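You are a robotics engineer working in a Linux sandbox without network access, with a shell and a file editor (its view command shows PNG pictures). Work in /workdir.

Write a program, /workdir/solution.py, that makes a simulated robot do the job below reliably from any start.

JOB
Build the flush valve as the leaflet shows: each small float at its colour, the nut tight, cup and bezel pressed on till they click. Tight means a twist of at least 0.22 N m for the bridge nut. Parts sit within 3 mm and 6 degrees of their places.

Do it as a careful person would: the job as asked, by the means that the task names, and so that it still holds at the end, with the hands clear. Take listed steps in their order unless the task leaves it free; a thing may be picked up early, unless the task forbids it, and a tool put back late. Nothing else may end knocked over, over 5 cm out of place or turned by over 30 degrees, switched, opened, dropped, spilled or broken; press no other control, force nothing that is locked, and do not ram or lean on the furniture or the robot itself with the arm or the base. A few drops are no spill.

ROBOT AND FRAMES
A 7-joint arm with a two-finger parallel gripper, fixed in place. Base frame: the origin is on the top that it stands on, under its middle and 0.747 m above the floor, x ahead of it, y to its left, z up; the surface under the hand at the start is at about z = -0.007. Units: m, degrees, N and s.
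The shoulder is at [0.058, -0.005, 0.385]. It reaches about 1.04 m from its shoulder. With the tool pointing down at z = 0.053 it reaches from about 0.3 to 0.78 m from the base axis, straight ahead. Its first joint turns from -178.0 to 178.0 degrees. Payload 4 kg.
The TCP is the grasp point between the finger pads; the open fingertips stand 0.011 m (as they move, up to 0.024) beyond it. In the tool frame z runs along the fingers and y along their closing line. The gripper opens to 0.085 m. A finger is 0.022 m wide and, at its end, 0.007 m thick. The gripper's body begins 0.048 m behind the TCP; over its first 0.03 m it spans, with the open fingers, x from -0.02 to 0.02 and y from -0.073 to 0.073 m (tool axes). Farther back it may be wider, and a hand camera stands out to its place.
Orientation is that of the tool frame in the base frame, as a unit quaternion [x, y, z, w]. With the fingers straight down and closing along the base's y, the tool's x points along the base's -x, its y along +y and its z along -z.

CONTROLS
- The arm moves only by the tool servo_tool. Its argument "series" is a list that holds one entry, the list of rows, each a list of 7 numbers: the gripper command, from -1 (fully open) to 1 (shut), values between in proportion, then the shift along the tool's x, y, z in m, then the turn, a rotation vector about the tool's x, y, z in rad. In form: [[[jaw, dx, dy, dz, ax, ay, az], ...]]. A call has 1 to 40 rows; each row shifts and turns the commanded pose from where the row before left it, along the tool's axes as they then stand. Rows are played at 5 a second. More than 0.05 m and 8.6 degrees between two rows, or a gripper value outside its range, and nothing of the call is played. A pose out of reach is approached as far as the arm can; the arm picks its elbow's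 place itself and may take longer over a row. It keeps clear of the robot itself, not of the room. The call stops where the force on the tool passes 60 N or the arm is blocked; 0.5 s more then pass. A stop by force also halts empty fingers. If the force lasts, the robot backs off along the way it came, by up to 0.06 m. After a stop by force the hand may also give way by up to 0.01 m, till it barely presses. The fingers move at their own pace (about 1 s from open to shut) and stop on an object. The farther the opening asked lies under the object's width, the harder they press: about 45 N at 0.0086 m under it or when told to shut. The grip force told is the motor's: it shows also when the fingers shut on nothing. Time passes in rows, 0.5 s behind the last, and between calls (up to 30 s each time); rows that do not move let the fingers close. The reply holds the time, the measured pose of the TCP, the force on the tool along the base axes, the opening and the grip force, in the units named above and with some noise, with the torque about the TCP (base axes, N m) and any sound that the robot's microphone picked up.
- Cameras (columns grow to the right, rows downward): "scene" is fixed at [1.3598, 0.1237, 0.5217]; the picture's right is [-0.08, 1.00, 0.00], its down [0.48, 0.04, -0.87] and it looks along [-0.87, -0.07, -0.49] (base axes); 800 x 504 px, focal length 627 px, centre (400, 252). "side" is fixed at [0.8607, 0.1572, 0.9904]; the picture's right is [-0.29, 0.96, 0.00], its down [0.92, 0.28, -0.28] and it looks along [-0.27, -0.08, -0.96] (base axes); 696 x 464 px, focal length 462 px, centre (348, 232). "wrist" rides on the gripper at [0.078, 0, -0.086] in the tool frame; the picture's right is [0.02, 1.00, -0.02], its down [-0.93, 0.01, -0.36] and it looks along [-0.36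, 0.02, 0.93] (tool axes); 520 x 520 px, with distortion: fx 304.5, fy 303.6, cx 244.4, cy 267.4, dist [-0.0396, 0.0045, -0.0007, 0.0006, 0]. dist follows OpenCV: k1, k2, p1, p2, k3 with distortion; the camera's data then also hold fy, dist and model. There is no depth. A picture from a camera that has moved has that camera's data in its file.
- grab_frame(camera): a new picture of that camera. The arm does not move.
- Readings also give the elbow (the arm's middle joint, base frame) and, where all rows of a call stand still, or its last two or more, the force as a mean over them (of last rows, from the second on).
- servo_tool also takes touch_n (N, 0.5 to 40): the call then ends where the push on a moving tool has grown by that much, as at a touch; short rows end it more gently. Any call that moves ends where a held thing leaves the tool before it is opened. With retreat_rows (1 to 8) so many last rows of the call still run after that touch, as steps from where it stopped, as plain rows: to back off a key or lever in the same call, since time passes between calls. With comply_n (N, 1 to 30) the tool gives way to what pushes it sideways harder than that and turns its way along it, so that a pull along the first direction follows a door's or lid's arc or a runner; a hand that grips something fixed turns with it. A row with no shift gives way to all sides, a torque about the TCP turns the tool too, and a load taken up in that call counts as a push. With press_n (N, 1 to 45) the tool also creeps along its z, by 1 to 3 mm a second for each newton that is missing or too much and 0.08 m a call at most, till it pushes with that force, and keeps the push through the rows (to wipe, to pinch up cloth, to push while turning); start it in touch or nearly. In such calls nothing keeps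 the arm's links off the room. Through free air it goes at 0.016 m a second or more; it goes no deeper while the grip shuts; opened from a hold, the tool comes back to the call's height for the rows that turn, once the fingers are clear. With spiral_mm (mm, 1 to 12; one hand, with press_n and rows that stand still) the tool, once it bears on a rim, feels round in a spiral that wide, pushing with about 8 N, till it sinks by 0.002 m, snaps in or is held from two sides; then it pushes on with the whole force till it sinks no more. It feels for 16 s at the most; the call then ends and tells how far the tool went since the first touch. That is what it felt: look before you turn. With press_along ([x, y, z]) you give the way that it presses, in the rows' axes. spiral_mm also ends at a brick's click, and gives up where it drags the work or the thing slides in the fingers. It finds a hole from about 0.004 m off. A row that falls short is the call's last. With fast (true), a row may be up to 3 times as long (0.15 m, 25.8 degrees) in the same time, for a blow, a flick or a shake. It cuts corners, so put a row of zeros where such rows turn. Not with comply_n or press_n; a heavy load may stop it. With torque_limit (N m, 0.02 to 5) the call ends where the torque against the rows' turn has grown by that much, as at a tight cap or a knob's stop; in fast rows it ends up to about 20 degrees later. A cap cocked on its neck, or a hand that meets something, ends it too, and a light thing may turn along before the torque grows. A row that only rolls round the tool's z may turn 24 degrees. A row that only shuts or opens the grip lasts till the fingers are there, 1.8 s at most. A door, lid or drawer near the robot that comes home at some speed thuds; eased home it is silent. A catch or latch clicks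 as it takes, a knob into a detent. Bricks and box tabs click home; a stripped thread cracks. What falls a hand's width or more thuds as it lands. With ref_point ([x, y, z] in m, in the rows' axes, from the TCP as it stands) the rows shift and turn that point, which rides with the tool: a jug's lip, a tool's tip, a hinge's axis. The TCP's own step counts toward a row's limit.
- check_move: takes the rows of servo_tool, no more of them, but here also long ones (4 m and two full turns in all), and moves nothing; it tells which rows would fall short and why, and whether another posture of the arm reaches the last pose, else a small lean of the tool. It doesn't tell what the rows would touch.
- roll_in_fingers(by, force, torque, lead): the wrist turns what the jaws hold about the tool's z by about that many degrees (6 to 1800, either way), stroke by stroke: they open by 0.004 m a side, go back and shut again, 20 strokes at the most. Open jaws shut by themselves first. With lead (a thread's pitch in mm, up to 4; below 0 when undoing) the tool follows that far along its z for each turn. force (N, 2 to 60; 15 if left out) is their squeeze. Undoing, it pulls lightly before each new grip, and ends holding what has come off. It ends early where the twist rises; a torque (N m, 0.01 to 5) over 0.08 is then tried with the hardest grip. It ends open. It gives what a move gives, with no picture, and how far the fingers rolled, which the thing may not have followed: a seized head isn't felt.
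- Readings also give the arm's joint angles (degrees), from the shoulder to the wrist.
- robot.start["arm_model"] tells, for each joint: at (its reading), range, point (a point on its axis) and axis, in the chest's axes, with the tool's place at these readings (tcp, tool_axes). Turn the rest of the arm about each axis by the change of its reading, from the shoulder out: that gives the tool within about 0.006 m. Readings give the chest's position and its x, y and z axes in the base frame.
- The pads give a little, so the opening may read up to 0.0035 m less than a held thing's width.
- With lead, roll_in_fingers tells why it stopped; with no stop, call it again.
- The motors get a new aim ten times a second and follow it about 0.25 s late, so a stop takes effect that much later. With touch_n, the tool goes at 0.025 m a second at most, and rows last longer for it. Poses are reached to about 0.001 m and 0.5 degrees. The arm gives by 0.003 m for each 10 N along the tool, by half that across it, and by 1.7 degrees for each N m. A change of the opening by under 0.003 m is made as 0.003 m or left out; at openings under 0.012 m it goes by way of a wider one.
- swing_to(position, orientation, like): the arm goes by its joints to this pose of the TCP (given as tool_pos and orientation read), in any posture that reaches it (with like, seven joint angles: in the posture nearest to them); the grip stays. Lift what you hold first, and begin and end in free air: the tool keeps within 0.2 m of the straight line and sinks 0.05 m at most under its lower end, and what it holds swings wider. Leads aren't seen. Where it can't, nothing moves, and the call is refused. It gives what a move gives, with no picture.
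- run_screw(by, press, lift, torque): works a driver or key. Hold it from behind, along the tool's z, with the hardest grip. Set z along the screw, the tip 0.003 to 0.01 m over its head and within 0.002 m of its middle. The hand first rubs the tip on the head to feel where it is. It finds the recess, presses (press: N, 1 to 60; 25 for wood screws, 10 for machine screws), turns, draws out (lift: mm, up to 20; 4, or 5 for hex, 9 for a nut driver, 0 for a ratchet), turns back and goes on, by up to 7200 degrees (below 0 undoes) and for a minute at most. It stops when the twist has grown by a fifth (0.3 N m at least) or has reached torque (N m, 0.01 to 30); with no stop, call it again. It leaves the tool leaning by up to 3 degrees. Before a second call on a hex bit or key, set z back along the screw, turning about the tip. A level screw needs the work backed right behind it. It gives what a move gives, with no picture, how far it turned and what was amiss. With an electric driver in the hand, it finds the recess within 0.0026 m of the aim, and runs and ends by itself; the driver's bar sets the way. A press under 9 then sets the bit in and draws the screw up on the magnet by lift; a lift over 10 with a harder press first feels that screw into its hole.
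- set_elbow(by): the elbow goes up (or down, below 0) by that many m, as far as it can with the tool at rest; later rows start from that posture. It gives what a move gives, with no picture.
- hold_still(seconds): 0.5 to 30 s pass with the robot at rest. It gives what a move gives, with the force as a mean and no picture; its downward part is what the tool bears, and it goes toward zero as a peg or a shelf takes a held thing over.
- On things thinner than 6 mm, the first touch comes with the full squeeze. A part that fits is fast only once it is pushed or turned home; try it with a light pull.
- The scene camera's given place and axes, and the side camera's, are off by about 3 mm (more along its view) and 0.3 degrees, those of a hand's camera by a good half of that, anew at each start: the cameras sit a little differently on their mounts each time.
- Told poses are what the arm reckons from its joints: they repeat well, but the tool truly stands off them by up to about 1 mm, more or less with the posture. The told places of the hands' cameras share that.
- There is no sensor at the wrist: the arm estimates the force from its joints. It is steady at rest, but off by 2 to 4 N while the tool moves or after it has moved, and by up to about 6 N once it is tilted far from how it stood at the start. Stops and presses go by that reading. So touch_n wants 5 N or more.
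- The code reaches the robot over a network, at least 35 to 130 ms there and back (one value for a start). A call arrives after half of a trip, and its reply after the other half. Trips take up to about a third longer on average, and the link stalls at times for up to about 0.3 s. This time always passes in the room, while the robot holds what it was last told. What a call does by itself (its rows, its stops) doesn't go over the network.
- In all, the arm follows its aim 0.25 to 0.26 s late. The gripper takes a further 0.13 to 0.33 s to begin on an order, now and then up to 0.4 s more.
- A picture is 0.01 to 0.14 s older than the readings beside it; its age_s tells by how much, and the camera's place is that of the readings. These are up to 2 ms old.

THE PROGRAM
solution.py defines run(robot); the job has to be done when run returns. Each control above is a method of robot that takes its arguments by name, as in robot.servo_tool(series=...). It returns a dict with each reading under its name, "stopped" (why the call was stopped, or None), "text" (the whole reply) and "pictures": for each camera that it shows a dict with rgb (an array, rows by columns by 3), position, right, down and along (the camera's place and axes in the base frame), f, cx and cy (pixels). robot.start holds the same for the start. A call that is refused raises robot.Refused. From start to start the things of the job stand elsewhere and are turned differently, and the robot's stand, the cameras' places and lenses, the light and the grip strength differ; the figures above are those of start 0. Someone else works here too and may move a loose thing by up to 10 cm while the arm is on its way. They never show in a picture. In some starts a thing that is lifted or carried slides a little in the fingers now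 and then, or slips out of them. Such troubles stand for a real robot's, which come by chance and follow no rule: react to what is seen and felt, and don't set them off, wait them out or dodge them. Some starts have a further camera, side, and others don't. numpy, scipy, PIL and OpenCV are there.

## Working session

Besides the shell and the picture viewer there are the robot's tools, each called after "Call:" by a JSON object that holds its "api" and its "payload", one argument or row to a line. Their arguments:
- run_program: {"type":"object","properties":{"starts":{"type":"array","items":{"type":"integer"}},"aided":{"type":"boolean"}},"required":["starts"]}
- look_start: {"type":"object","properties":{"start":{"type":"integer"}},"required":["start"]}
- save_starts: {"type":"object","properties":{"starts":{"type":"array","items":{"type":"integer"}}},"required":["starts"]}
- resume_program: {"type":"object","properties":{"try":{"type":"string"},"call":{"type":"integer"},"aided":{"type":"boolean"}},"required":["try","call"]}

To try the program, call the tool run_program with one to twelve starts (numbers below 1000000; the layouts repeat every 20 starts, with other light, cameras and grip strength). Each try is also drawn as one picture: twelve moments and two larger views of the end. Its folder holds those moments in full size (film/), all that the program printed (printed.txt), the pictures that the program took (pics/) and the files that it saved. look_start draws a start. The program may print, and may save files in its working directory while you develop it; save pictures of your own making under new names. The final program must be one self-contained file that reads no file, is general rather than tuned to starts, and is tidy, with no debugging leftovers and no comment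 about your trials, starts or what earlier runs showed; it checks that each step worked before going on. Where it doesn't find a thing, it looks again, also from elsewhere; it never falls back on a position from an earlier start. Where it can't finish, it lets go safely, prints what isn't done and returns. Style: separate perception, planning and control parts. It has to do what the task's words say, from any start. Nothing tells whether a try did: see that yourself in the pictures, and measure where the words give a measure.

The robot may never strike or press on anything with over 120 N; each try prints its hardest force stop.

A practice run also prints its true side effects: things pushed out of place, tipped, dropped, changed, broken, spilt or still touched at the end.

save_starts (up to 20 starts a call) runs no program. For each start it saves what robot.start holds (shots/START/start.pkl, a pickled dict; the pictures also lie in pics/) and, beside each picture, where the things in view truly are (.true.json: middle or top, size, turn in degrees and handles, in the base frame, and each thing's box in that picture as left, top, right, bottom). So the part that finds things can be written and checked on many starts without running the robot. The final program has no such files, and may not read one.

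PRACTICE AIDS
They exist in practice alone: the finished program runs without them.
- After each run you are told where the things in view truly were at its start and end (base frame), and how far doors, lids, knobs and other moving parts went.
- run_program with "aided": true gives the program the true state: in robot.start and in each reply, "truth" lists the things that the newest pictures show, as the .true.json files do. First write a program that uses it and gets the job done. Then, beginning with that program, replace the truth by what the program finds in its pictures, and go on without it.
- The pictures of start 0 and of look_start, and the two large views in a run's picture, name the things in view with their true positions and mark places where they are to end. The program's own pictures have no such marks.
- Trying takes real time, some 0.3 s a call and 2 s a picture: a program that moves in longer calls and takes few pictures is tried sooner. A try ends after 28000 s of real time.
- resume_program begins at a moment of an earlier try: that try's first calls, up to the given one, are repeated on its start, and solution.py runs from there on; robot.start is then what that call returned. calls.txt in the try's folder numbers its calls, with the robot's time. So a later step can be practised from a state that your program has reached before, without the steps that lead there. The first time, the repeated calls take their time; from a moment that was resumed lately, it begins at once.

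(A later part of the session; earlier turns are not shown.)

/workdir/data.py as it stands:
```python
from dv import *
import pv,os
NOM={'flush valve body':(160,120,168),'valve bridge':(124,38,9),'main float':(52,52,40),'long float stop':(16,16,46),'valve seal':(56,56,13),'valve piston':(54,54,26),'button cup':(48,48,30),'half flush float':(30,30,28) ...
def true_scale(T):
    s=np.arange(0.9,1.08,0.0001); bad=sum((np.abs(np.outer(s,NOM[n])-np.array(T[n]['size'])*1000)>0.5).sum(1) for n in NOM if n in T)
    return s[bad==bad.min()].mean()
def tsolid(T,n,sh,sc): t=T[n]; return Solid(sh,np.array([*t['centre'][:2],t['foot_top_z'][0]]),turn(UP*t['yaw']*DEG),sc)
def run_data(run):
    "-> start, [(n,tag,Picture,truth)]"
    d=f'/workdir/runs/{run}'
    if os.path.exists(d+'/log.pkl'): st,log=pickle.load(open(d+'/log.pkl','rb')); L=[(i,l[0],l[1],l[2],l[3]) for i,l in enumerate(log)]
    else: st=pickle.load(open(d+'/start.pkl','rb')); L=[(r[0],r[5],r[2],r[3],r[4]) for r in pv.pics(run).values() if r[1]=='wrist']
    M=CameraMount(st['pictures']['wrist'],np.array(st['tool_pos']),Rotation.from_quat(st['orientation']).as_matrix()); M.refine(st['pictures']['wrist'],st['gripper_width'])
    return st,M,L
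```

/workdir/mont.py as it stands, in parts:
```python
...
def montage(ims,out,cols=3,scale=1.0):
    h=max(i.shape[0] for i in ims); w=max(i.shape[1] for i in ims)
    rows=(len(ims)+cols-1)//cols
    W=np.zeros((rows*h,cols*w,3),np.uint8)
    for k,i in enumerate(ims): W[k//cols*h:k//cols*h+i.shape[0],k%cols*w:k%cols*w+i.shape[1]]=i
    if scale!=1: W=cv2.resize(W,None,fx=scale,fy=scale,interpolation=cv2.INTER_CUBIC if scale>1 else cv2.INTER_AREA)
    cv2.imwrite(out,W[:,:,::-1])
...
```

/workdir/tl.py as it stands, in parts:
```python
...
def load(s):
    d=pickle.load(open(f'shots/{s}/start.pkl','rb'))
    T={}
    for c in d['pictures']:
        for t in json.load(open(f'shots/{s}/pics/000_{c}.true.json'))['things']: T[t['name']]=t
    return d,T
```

View /workdir/start0/pics/000_scene.png

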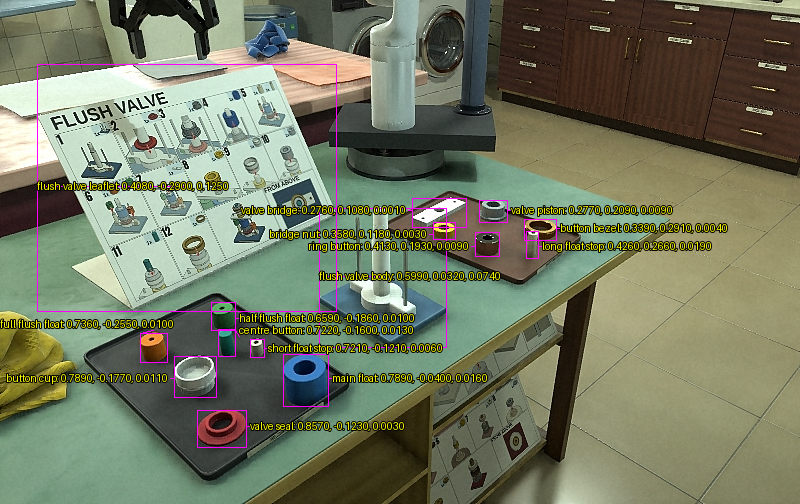

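```bash
cd /workdir && ls runs runs/005_start20 runs/010_start11 shots/0 shots/0/pics && cat mont.py tl.py lg.sh p1.py && cat e4.py && python3 -c "
from data import *
st,M,L=run_data('005_start20')
print(st.keys()); print(st['pictures'].keys())
for l in L: print(l[0],l[1],np.round(l[2]['position'],2),np.round(l[2]['along'],2))
mont.montage([l[2]['rgb'] for l in L],'v/a.png',4,0.8)
print(type(L[0][4]))
T=L[-1][4]
for t in (T.values() if isinstance(T,dict) else T): print(t)
"
```

```text
runs:
002_start0
003_start9
004_start1
005_start20
005_start21
005_start22
005_start23
005_start24
005_start25
005_start26
005_start27
005_start28
005_start29
006_start0
006_start1
007_start1
008_start1
009_start0
009_start1
010_start10
010_start11
010_start12
010_start13
010_start14
010_start15

runs/005_start20:
calls.txt
film
film.png
log.pkl
pics
printed.txt
solution.py

runs/010_start11:
calls.txt
film
film.png
log.txt
pics
pics.pkl
printed.txt
solution.py
start.pkl

shots/0:
pics
start.pkl

shots/0/pics:
000_scene.json
000_scene.png
000_scene.true.json
000_side.json
000_side.png
000_side.true.json
000_wrist.json
000_wrist.png
000_wrist.true.json
import sys,cv2,numpy as np
def montage(ims,out,cols=3,scale=1.0):
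    h=max(i.shape[0] for i in ims); w=max(i.shape[1] for i in ims)
    rows=(len(ims)+cols-1)//cols
    W=np.zeros((rows*h,cols*w,3),np.uint8)
    for k,i in enumerate(ims): W[k//cols*h:k//cols*h+i.shape[0],k%cols*w:k%cols*w+i.shape[1]]=i
    if scale!=1: W=cv2.resize(W,None,fx=scale,fy=scale,interpolation=cv2.INTER_CUBIC if scale>1 else cv2.INTER_AREA)
    cv2.imwrite(out,W[:,:,::-1])
if __name__=='__main__':
    ims=[]
    for f in sys.argv[3:]:
        i=np.ascontiguousarray(cv2.imread(f)[:,:,::-1]); cv2.putText(i,f.split('/')[-1][:-4],(4,14),0,0.5,(255,255,0),1); ims.append(i)
    montage(ims,'v/a.png',int(sys.argv[1]),float(sys.argv[2]))
import json,pickle,numpy as np
np.set_printoptions(precision=4,suppress=True,linewidth=200)
def load(s):
    d=pickle.load(open(f'shots/{s}/start.pkl','rb'))
    T={}
    for c in d['pictures']:
        for t in json.load(open(f'shots/{s}/pics/000_{c}.true.json'))['things']: T[t['name']]=t
    return d,T
#!/bin/bash
# lg.sh run from to
sed -n "/$2/,/$3/p" runs/$1/log.txt | sed -E 's/stopped in row ([0-9]+): the force on the tool changed by as much as was asked[^|]*/TOUCH\1/g; s/np.float64//g; s/, .press_along.: \[[^]]*\]//; s/  +/ /g; s/\[ /[/g' | cut -c1-${4:-260}
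from dv import *
import time,sys
exec(open('truthplace.py').read())
for s in map(int,sys.argv[1:]):
    d,T=load(s); pl=Workplace(); from_truth(pl,T); K=Kinematics(d); S=Space(K,pl); q=np.radians(d['joint angles']); out=[]; t=time.time()
    for p in PARTS:
        if p not in pl.loose: out.append('   ?   ')
        else:
            R=plan_picks(S,q,p)
            if not R: out.append(' NONE  ')
            else:
                r=R[0]; P=plan_placings(S,r.joints,p,r.grasp)[0]; q=P.joints
                tilt=np.degrees(np.arcsin(r.rot[2,0])); slide=(P.grasp.carried_by(P.path[-1],P.rot).pos[2]-pl.seat(p).pos[2])/MM
                out.append('%3.0f/%2.0f/%2.0f'%(tilt,slide,r.cost))
            del pl.loose[p]
        pl.fitted.append(p)
    print('%2d'%s,' '.join(out),'%.0fs'%(time.time()-t))

import pickle,time
class Place:
    table_z=-0.005
    obs=[Obstacle(Solid(ROBOT_STAND,np.zeros(3)),0.02)]
    def obstacles(s): return s.obs
def run(robot):
    A=Arm(robot); K=Kinematics(robot.start); pl=Place(); S=Space(K,pl); T={t['name']:t for t in robot.start['truth']}
    M=CameraMount(robot.start['pictures']['wrist'],A.pos,A.rot); M.refine(robot.start['pictures']['wrist'],A.opening); log=[]
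    def view(eye,pts,tag):
        t=time.time(); R=plan_views(S,M,A.joints,np.array(eye),np.array(pts))
        if not R: print('no view',tag,eye); return
        r=R[0]; ro=S.route(A.joints,r.joints,hand_balls(FULL_OPENING)); t=time.time()-t
        if ro is None: print('no route',tag); return
        p=K.forward(np.array(ro))[0]
        if np.linalg.norm(p[0]-A.pos)>0.008: A.move(p[0])
        for q in S.swing_stops(A.joints,ro[1]):
            p,R_,_,_=K.forward(q[None])
            if not A.swing(p[0],R_[0],q): print('swing failed')
        A.move(r.path[0],r.rot)
        rep=robot.grab_frame(camera='wrist'); T.update({t['name']:t for t in rep['truth']}); log.append((tag,rep['pictures']['wrist'],A.opening,dict(T)))
        if np.abs(A.joints-r.joints).max()>0.15: print(tag,'posture off',np.degrees(r.joints).round(),np.degrees(A.joints).round())
    A.move(np.r_[A.pos[:2],0.42])
    for b in np.array([-60,-30,0,30,60])*DEG*(1 if A.pos[1]<0 else -1):
        u=np.array([np.cos(b),np.sin(b),0]); view(0.52*u+0.55*UP,[0.62*u],'over')
    def sol(n,sh): t=T[n]; return Solid(sh,np.array([*t['centre'][:2],t['foot_top_z'][0]]),turn(UP*t['yaw']*DEG))
    B=sol('flush valve body',BODY); pl.obs=pl.obs+[Obstacle(B,0.01)]
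    if 'flush valve leaflet' in T:
        L=sol('flush valve leaflet',LEAFLET); L=Solid(LEAFLET,L.to_base([0,-.0965,.002]),L.rot@turn([LEAFLET_SLOPE,0,0])); pl.obs.append(Obstacle(L,0.02))
    else: print('no leaflet')
    for sg in (1,-1): view(B.to_base([0,sg*0.12,0.33]),B.to_base([[x,y,z] for x in (-.08,.08) for y,z in ((-.06,0),(.06,0),(0,.17))]),'body')
    for n in ('float tray','button tray'):
        if n not in T: print('no',n); continue
        t=sol(n,BODY)
        for sg in (1,-1): view(t.to_base([0,sg*0.06,0.29]),t.to_base([[x,y,0] for x in (-.1,0,.1) for y in (-.14,0,.14)]),n)
    pickle.dump((robot.start,log),open('log.pkl','wb'))
dict_keys(['stopped', 'text', 'time_s', 'tool_pos', 'orientation', 'force', 'moment', 'gripper_width', 'finger_force', 'joint angles', 'elbow', 'chest position', 'chest axes', 'truth', 'pictures', 'arm_model'])
dict_keys(['scene', 'wrist', 'side'])
0 over [0.26 0.45 0.55] [ 0.15 -0.03 -0.99]
1 over [0.45 0.26 0.55] [ 0.04 -0.14 -0.99]
2 over [0.52 0.   0.55] [ 0.05 -0.02 -1.  ]
3 over [ 0.45 -0.26  0.55] [ 0.02 -0.05 -1.  ]
4 over [ 0.26 -0.45  0.55] [-0.02 -0.05 -1.  ]
5 body [ 0.69 -0.05  0.32] [-0.46  0.41 -0.79]
6 body [0.51 0.11 0.32] [ 0.15 -0.14 -0.98]
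7 float tray [ 0.73 -0.21  0.28] [ 0.05 -0.01 -1.  ]
8 float tray [ 0.8  -0.12  0.28] [-0.13 -0.08 -0.99]
9 button tray [0.31 0.14 0.28] [ 0.13 -0.08 -0.99]
10 button tray [0.39 0.23 0.28] [-0.   -0.15 -0.99]
<class 'dict'>
{'name': 'flush valve body', 'centre': [0.599, 0.032, 0.074], 'size': [0.155, 0.116, 0.163], 'yaw': -130.0, 'tilt': 0, 'foot_top_z': [-0.007, 0.155]}
{'name': 'valve seal', 'centre': [0.857, -0.123, 0.003], 'size': [0.054, 0.054, 0.013], 'yaw': 142.0, 'tilt': 0, 'foot_top_z': [-0.004, 0.009]}
{'name': 'valve piston', 'centre': [0.277, 0.209, 0.009], 'size': [0.052, 0.052, 0.025], 'yaw': -69.0, 'tilt': 0, 'foot_top_z': [-0.004, 0.022]}
{'name': 'main float', 'centre': [0.789, -0.04, 0.016], 'size': [0.05, 0.05, 0.039], 'yaw': 149.0, 'tilt': 0, 'foot_top_z': [-0.004, 0.035]}
{'name': 'long float stop', 'centre': [0.426, 0.266, 0.019], 'size': [0.016, 0.016, 0.045], 'yaw': 138.0, 'tilt': 0, 'foot_top_z': [-0.004, 0.041]}
{'name': 'half flush float', 'centre': [0.659, -0.186, 0.01], 'size': [0.029, 0.029, 0.027], 'yaw': -45.0, 'tilt': 0, 'foot_top_z': [-0.004, 0.024]}
{'name': 'short float stop', 'centre': [0.721, -0.121, 0.006], 'size': [0.016, 0.016, 0.019], 'yaw': 167.0, 'tilt': 0, 'foot_top_z': [-0.004, 0.016]}
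{'name': 'full flush float', 'centre': [0.736, -0.255, 0.01], 'size': [0.029, 0.029, 0.027], 'yaw': 147.0, 'tilt': 0, 'foot_top_z': [-0.004, 0.024]}
{'name': 'valve bridge', 'centre': [0.276, 0.108, 0.001], 'size': [0.12, 0.037, 0.009], 'yaw': -37.0, 'tilt': 0, 'foot_top_z': [-0.004, 0.005]}
{'name': 'ring button', 'centre': [0.413, 0.193, 0.009], 'size': [0.039, 0.039, 0.025], 'yaw': 120.0, 'tilt': 0, 'foot_top_z': [-0.004, 0.022]}
{'name': 'centre button', 'centre': [0.722, -0.16, 0.013], 'size': [0.017, 0.017, 0.033], 'yaw': -21.0, 'tilt': 0, 'foot_top_z': [-0.004, 0.029]}
{'name': 'bridge nut', 'centre': [0.358, 0.118, 0.003], 'size': [0.039, 0.039, 0.014], 'yaw': -59.0, 'tilt': 0, 'foot_top_z': [-0.004, 0.01]}
{'name': 'button cup', 'centre': [0.789, -0.177, 0.011], 'size': [0.047, 0.047, 0.029], 'yaw': 69.0, 'tilt': 0, 'foot_top_z': [-0.004, 0.026]}
{'name': 'button bezel', 'centre': [0.339, 0.291, 0.004], 'size': [0.055, 0.055, 0.015], 'yaw': -25.0, 'tilt': 0, 'foot_top_z': [-0.004, 0.011]}
{'name': 'button tray', 'centre': [0.349, 0.183, -0.002], 'size': [0.208, 0.299, 0.012], 'yaw': 143.0, 'tilt': 0, 'foot_top_z': [-0.007, 0.004]}
{'name': 'flush valve leaflet', 'centre': [0.408, -0.29, 0.125], 'size': [0.42, 0.193, 0.265], 'yaw': 145.0, 'tilt': 0, 'foot_top_z': [-0.007, 0.258]}
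{'name': 'float tray', 'centre': [0.76, -0.167, -0.002], 'size': [0.208, 0.299, 0.012], 'yaw': 142.0, 'tilt': 0, 'foot_top_z': [-0.007, 0.004]}
{'name': 'yellow t-shirt', 'centre': [0.808, -0.451, 0.024], 'corners': [[0.821, -0.33, -0.004], [0.766, -0.346, -0.004], [0.765, -0.571, 0.001], [0.852, -0.55, -0.006]], 'top_z': 0.104, 'own_corners': [[0.746, -0.402, -0.006], [0.805, -0.444, -0.006], [0.78, -0.557, -0.006], [0.818, -0.357, -0.006]], 'lies_open': 0.2, 'neck': [0.856, -0.523, -0.003]}
```

View /workdir/v/a.png

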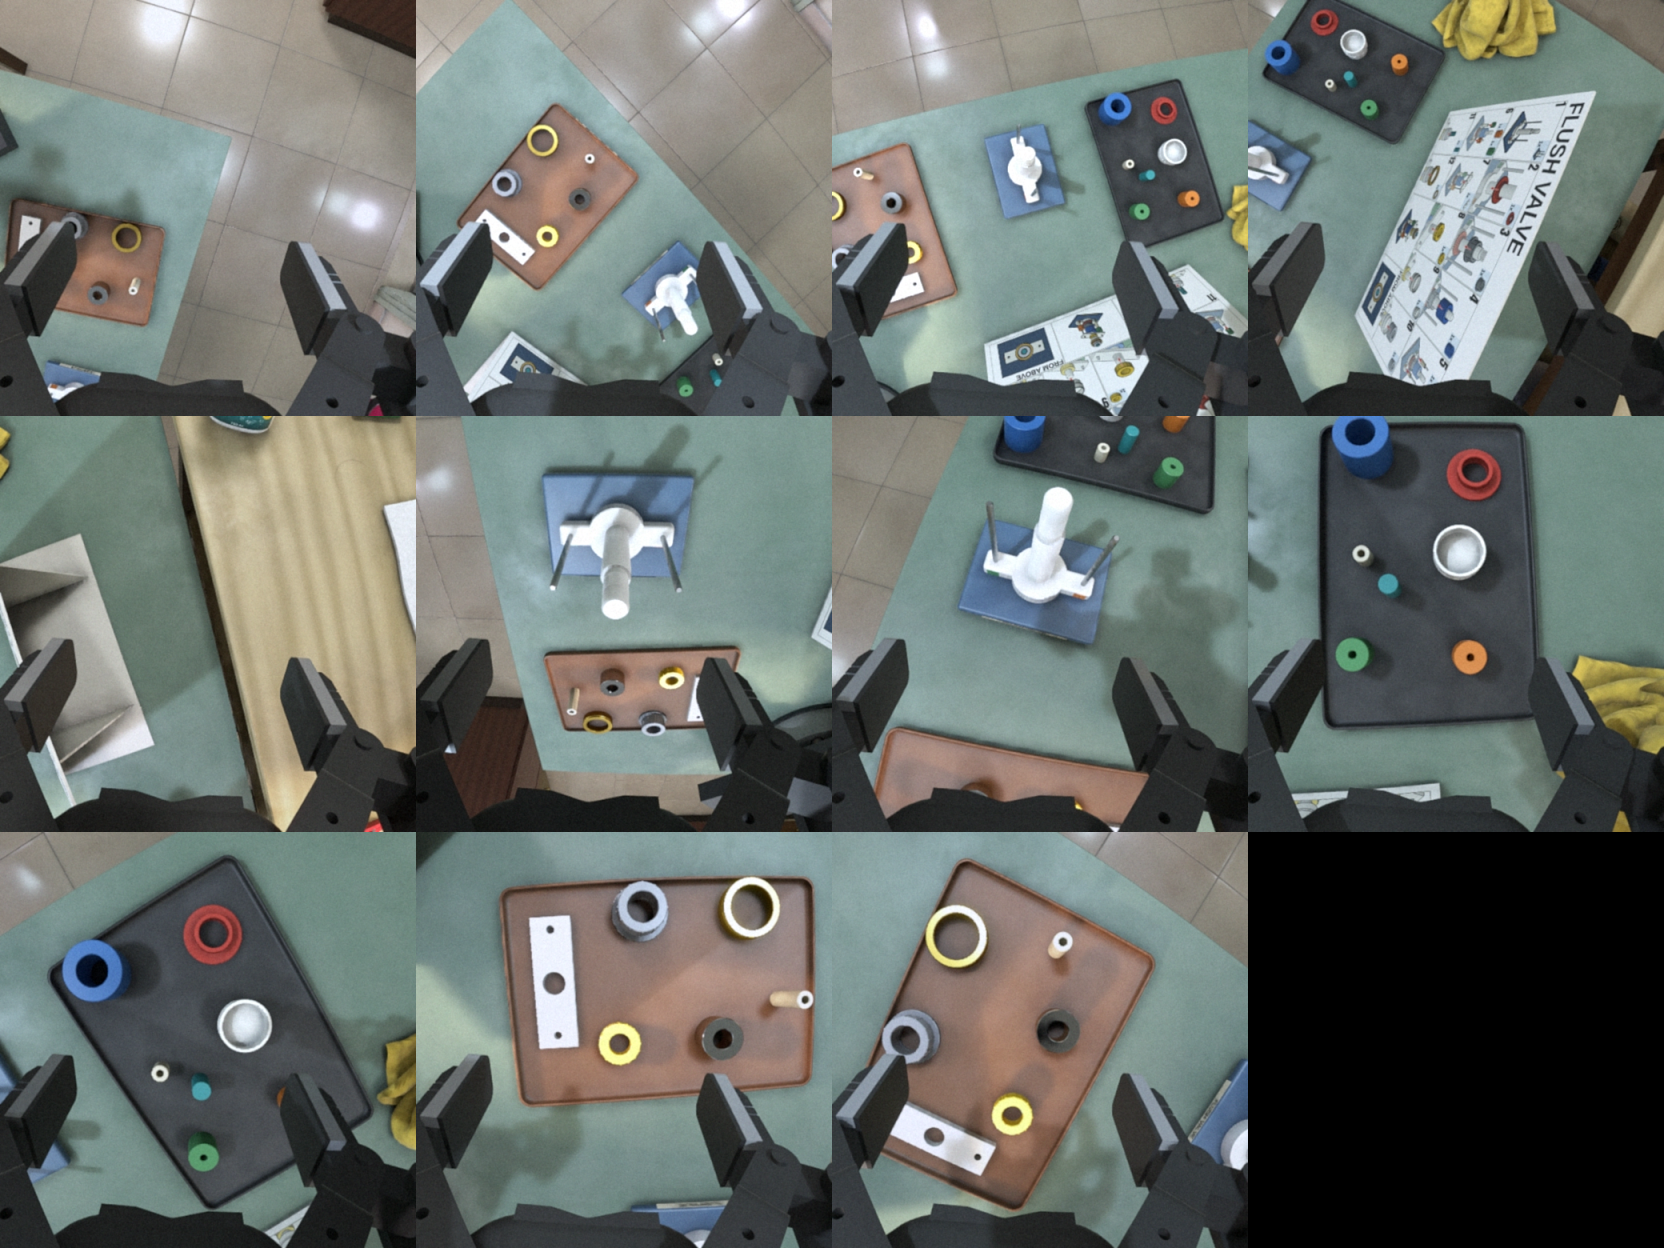

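Call:
{"api": "save_starts", "payload": {
  "starts": [100,101,102,103,104,105,106,107,108,109,110,111,112,113,114,115,116,117,118,119]
}}

```text
shots/100: start.pkl, pics/000_scene.true.json, pics/000_wrist.true.json, pics/000_side.true.json
shots/101: start.pkl, pics/000_scene.true.json, pics/000_wrist.true.json, pics/000_side.true.json
shots/102: start.pkl, pics/000_scene.true.json, pics/000_wrist.true.json, pics/000_side.true.json
shots/103: start.pkl, pics/000_scene.true.json, pics/000_wrist.true.json, pics/000_side.true.json
shots/104: start.pkl, pics/000_scene.true.json, pics/000_wrist.true.json, pics/000_side.true.json
shots/105: start.pkl, pics/000_scene.true.json, pics/000_wrist.true.json, pics/000_side.true.json
shots/106: start.pkl, pics/000_scene.true.json, pics/000_wrist.true.json, pics/000_side.true.json
shots/107: start.pkl, pics/000_scene.true.json, pics/000_wrist.true.json, pics/000_side.true.json
shots/108: start.pkl, pics/000_scene.true.json, pics/000_wrist.true.json, pics/000_side.true.json
shots/109: start.pkl, pics/000_scene.true.json, pics/000_wrist.true.json, pics/000_side.true.json
shots/110: start.pkl, pics/000_scene.true.json, pics/000_wrist.true.json, pics/000_side.true.json
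shots/111: start.pkl, pics/000_scene.true.json, pics/000_wrist.true.json, pics/000_side.true.json
shots/112: start.pkl, pics/000_scene.true.json, pics/000_wrist.true.json, pics/000_side.true.json
shots/113: start.pkl, pics/000_scene.true.json, pics/000_wrist.true.json, pics/000_side.true.json
shots/114: start.pkl, pics/000_scene.true.json, pics/000_wrist.true.json, pics/000_side.true.json
shots/115: start.pkl, pics/000_scene.true.json, pics/000_wrist.true.json, pics/000_side.true.json
shots/116: start.pkl, pics/000_scene.true.json, pics/000_wrist.true.json, pics/000_side.true.json
shots/117: start.pkl, pics/000_scene.true.json, pics/000_wrist.true.json, pics/000_side.true.json
shots/118: start.pkl, pics/000_scene.true.json, pics/000_wrist.true.json, pics/000_side.true.json
shots/119: start.pkl, pics/000_scene.true.json, pics/000_wrist.true.json, pics/000_side.true.json
```

```bash
cd /workdir && for r in 010_start11 010_start12 010_start13 010_start14 010_start15; do echo == $r; cat runs/$r/printed.txt | cut -c1-150; grep -B9 "spiral_mm" runs/$r/log.txt | grep -E "touch_n|over err|lowered|spiral_mm" | sed -E 's/stopped in row ([0-9]+): the force on the tool changed by as much as was asked[^|]*/TOUCH\1/g; s/np.float64//g; s/, .press_along.: \[[^]]*\]//; s/  +/ /g; s/\[ /[/g' | cut -c1-210; done
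```

```text
== 010_start11
SPIRAL button cup [ -0.63  -0.02 168.53]
snap at 25 {'heard': 'snap'}
centre button ends [ -0.91  -0.27 173.52] tilt 0
snap at 25 {'heard': 'snap'}
button bezel ends [ -0.35  -1.55 176.86] tilt 0
over err [-0.43 -0.46 0.82] slide -0
 #292 servo {'touch_n': 7} p [625.3 16.6 194. ] err [0. 0. 0.] F [-0.8 2.6 0.5] M [-0.53 -0.11 0.03] w 44.9/29 TOUCH4
lowered False part at [-0.63 -0.02 168.53]
 #294 servo {'press_n': 8, 'spiral_mm': 3} p [627.5 19.5 183.8] err [0. 0. 0.] F [-2.1 1.5 2.5] M [-0.29 -0.28 0.02] w 44.9/29 stopped in row 10: it sank and bears again, or is held from two sides; the commande
== 010_start12
SPIRAL valve seal [  0.19   0.84 145.46]
SPIRAL full flush float [ 50.17  -1.37 140.57]
snap at 35 {'heard': 'snap'}
SPIRAL ring button [ -0.91   0.26 185.84]
SPIRAL button bezel [  0.66  -0.24 185.07]
snap at 15 {'heard': 'snap'}
over err [0.14 0.37 0.87] slide 0
 #33 servo {'touch_n': 7} p [555.6 -1.4 166.8] err [0. 0. 0.] F [0.5 0.1 -3.3] M [-0.05 -0.36 0.12] w 30.8/2 TOUCH11
lowered False part at [0.19 0.84 145.46]
 #35 servo {'press_n': 8, 'spiral_mm': 3} p [556. -7.2 129.9] err [0. 0. 0.] F [2.5 1.4 -2. ] M [-0.09 -0.21 0.16] w 42.1/0 stopped in row 10: the held thing left the tool; the commanded pose is now the measure
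over err [1.07 -1.11 1.3 ] slide 0
 #171 servo {'touch_n': 7} p [600.6 28.9 161.1] err [0. 0. 0.] F [1.4 -2. -1.1] M [0.23 0.09 -0.15] w 27.3/28 TOUCH3
lowered False part at [50.17 -1.37 140.57]
 #173 servo {'press_n': 8, 'spiral_mm': 3} p [600.1 29.4 80.7] err [0. 0. 0.] F [-0.1 2.4 0.1] M [0.21 0.06 0.1 ] w 27.3/27 
over err [-0.16 0.39 0.72] slide 3
 #326 servo {'touch_n': 7} p [556.7 -2.7 210.9] err [0. 0. 0.] F [0.3 0. -0.1] M [-0.08 -0.14 0.19] w 37.8/35 TOUCH4
lowered False part at [-0.91 0.26 185.84]
 #328 servo {'press_n': 8, 'spiral_mm': 3} p [557.8 -2.3 197.7] err [0. 0. 0.] F [0.5 -0.6 -0.2] M [0.13 -0.09 0.19] w 37.8/35 stopped in row 10: it sank and bears again, or is held from two sides; the commande
over err [0.45 0.56 0.77] slide 0
 #390 servo {'touch_n': 7} p [562.6 -6.5 194.5] err [0. 0. 0.] F [1.9 -0.2 0.3] M [0.08 0.18 0.29] w 53.4/34 TOUCH8
lowered False part at [0.66 -0.24 185.07]
 #392 servo {'press_n': 8, 'spiral_mm': 3} p [560.2 -6.9 186.9] err [0. 0. 0.] F [5.2 1.2 -1.8] M [0.36 -0.16 0.07] w 53.4/35 stopped in row 10: it sank and bears again, or is held from two sides; the commanded
== 010_start13
snap at 25 {'heard': 'snap'}
SPIRAL centre button [  0.08  -0.46 198.65]
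centre button ends [  0.56  -1.33 174.23] tilt 0
snap at 35 {'heard': 'snap'}
over err [0.08 -0.17 -0.28] slide 11
 #377 servo {'touch_n': 7} p [534.8 -38. 245.7] err [0. 0. 0.] F [-0.3 -1.5 -0.4] M [0.08 -0.19 0.25] w 18.0/29 TOUCH3
lowered False part at [0.08 -0.46 198.65]
 #379 servo {'press_n': 8, 'spiral_mm': 3} p [535. -37.3 223.5] err [0. 0. 0.] F [-0.8 -2.5 1. ] M [0.3 -0.22 0.29] w 18.0/30 stopped in row 10: it sank and bears again, or is held from two sides; the commanded
== 010_start14
SPIRAL valve seal [  0.15   0.36 125.65]
SPIRAL bridge nut [ -0.2    0.28 138.01]
snap at 35 {'heard': 'snap'}
centre button ends [ -0.28   0.55 173.59] tilt 0
SPIRAL button bezel [  0.    -0.3  185.73]
button bezel ends [ -2.3   -2.54 174.54] tilt 19
over err [-0.35 0.32 0.38] slide 0
 #34 servo {'touch_n': 7} p [536.2 -30.2 152.4] err [0. 0. 0.] F [-0.7 0.9 -0.8] M [0.03 0.08 -0.05] w 31.0/2 TOUCH17
lowered False part at [0.15 0.36 125.65]
 #36 servo {'press_n': 8, 'spiral_mm': 3} p [534.6 -31.1 136.7] err [0. 0. 0.] F [0. 1.6 0.8] M [0. 0.14 0. ] w 32.0/7 stopped in row 10: it sank and bears again, or is held from two sides; the commanded pose i
over err [0.04 -0.01 0.39] slide -0
 #256 servo {'touch_n': 7} p [539.6 -24.3 157.2] err [0. 0. 0.] F [-0.9 0.5 0.7] M [0.04 -0.11 0.06] w 37.1/28 TOUCH13
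lowered False part at [-0.2 0.28 138.01]
 #258 servo {'press_n': 8, 'spiral_mm': 3} p [539.3 -24.3 156.6] err [-0.3 0. -0.6] F [-2.5 0.4 10.1] M [-0.32 -0.11 -0.05] w 37.1/28 the tool went since the first touch: [-0.0003, -0.0001, -0.0007]
over err [0.33 0.59 0.34] slide 0
 #381 servo {'touch_n': 7} p [540. -23.7 203.6] err [0. 0. 0.] F [-1.5 0.8 2.3] M [-0.12 -0.09 0. ] w 54.7/34 TOUCH8
lowered False part at [0. -0.3 185.73]
 #383 servo {'press_n': 8, 'spiral_mm': 3} p [541.7 -24.5 202.1] err [0. 0. 0.] F [-6.5 4.5 8.1] M [0.01 -0.09 0.07] w 54.7/35 the tool went since the first touch: [0.0015, -0.0007, -0.0014]
== 010_start15
snap at 25 {'heard': 'snap'}
centre button ends [  1.09  -0.55 173.72] tilt 0
SPIRAL button bezel [  1.32   0.44 186.19]
snap at 25 {'heard': 'snap'}
over err [0.06 0.06 -0.43] slide -0
 #380 servo {'touch_n': 7} p [471.5 406. 213.9] err [0. 0. 0.] F [-0.5 -0.8 2.4] M [0.31 -0.06 0.05] w 59.2/27 TOUCH8
lowered False part at [1.32 0.44 186.19]
 #382 servo {'press_n': 8, 'spiral_mm': 3} p [471.9 404.6 202.8] err [0. 0. 0.] F [-2.2 -1.5 1.2] M [0.48 -0.26 -0.06] w 59.2/29 stopped in row 10: it sank and bears again, or is held from two sides; the comman
```

```bash
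cd /workdir && python3 -c "
from tl import *
import collections
names=collections.Counter()
for s in list(range(20))+list(range(100,120)):
    d,T=load(s)
    names.update(T.keys())
    for n,t in T.items():
        if t.get('tilt',0)>2: print(s,t)
print(names)
for s in (0,100,10,110):
    d,T=load(s); print(s,d['tool_pos'],[(n[:12],T[n]['centre'][:2],T[n].get('yaw')) for n in ('flush valve body','valve bridge','valve seal','float tray','flush valve leaflet') if n in T])
"
python3 mont.py 5 0.48 shots/1[01][0-9]/pics/000_scene.png
```

```text
Counter({'flush valve body': 40, 'valve seal': 40, 'valve piston': 40, 'main float': 40, 'long float stop': 40, 'half flush float': 40, 'short float stop': 40, 'full flush float': 40, 'valve bridge': 40, 'ring button': 40, 'centre button': 40, 'bridge nut': 40, 'button cup': 40, 'button bezel': 40, 'flush valve leaflet': 24, 'button tray': 19, 'float tray': 15, 'yellow t-shirt': 4, 'spray bottle': 1})
0 [0.4633, -0.2842, 0.3323] [('flush valve ', [0.599, 0.032], -130.0), ('valve bridge', [0.276, 0.108], -37.0), ('valve seal', [0.857, -0.123], 142.0), ('flush valve ', [0.408, -0.29], 145.0)]
100 [0.5436, 0.0272, 0.2509] [('flush valve ', [0.599, 0.032], -130.0), ('valve bridge', [0.276, 0.108], -37.0), ('valve seal', [0.857, -0.123], 142.0), ('flush valve ', [0.408, -0.29], 145.0)]
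10 [0.5429, 0.0338, 0.3373] [('flush valve ', [0.454, 0.333], -139.0), ('valve bridge', [0.291, 0.619], 97.0), ('valve seal', [0.47, 0.028], 88.0), ('float tray', [0.386, 0.083], 88.0)]
110 [0.4993, 0.2191, 0.2698] [('flush valve ', [0.454, 0.333], -139.0), ('valve bridge', [0.291, 0.619], 97.0), ('valve seal', [0.47, 0.028], 88.0), ('float tray', [0.386, 0.083], 88.0)]
```

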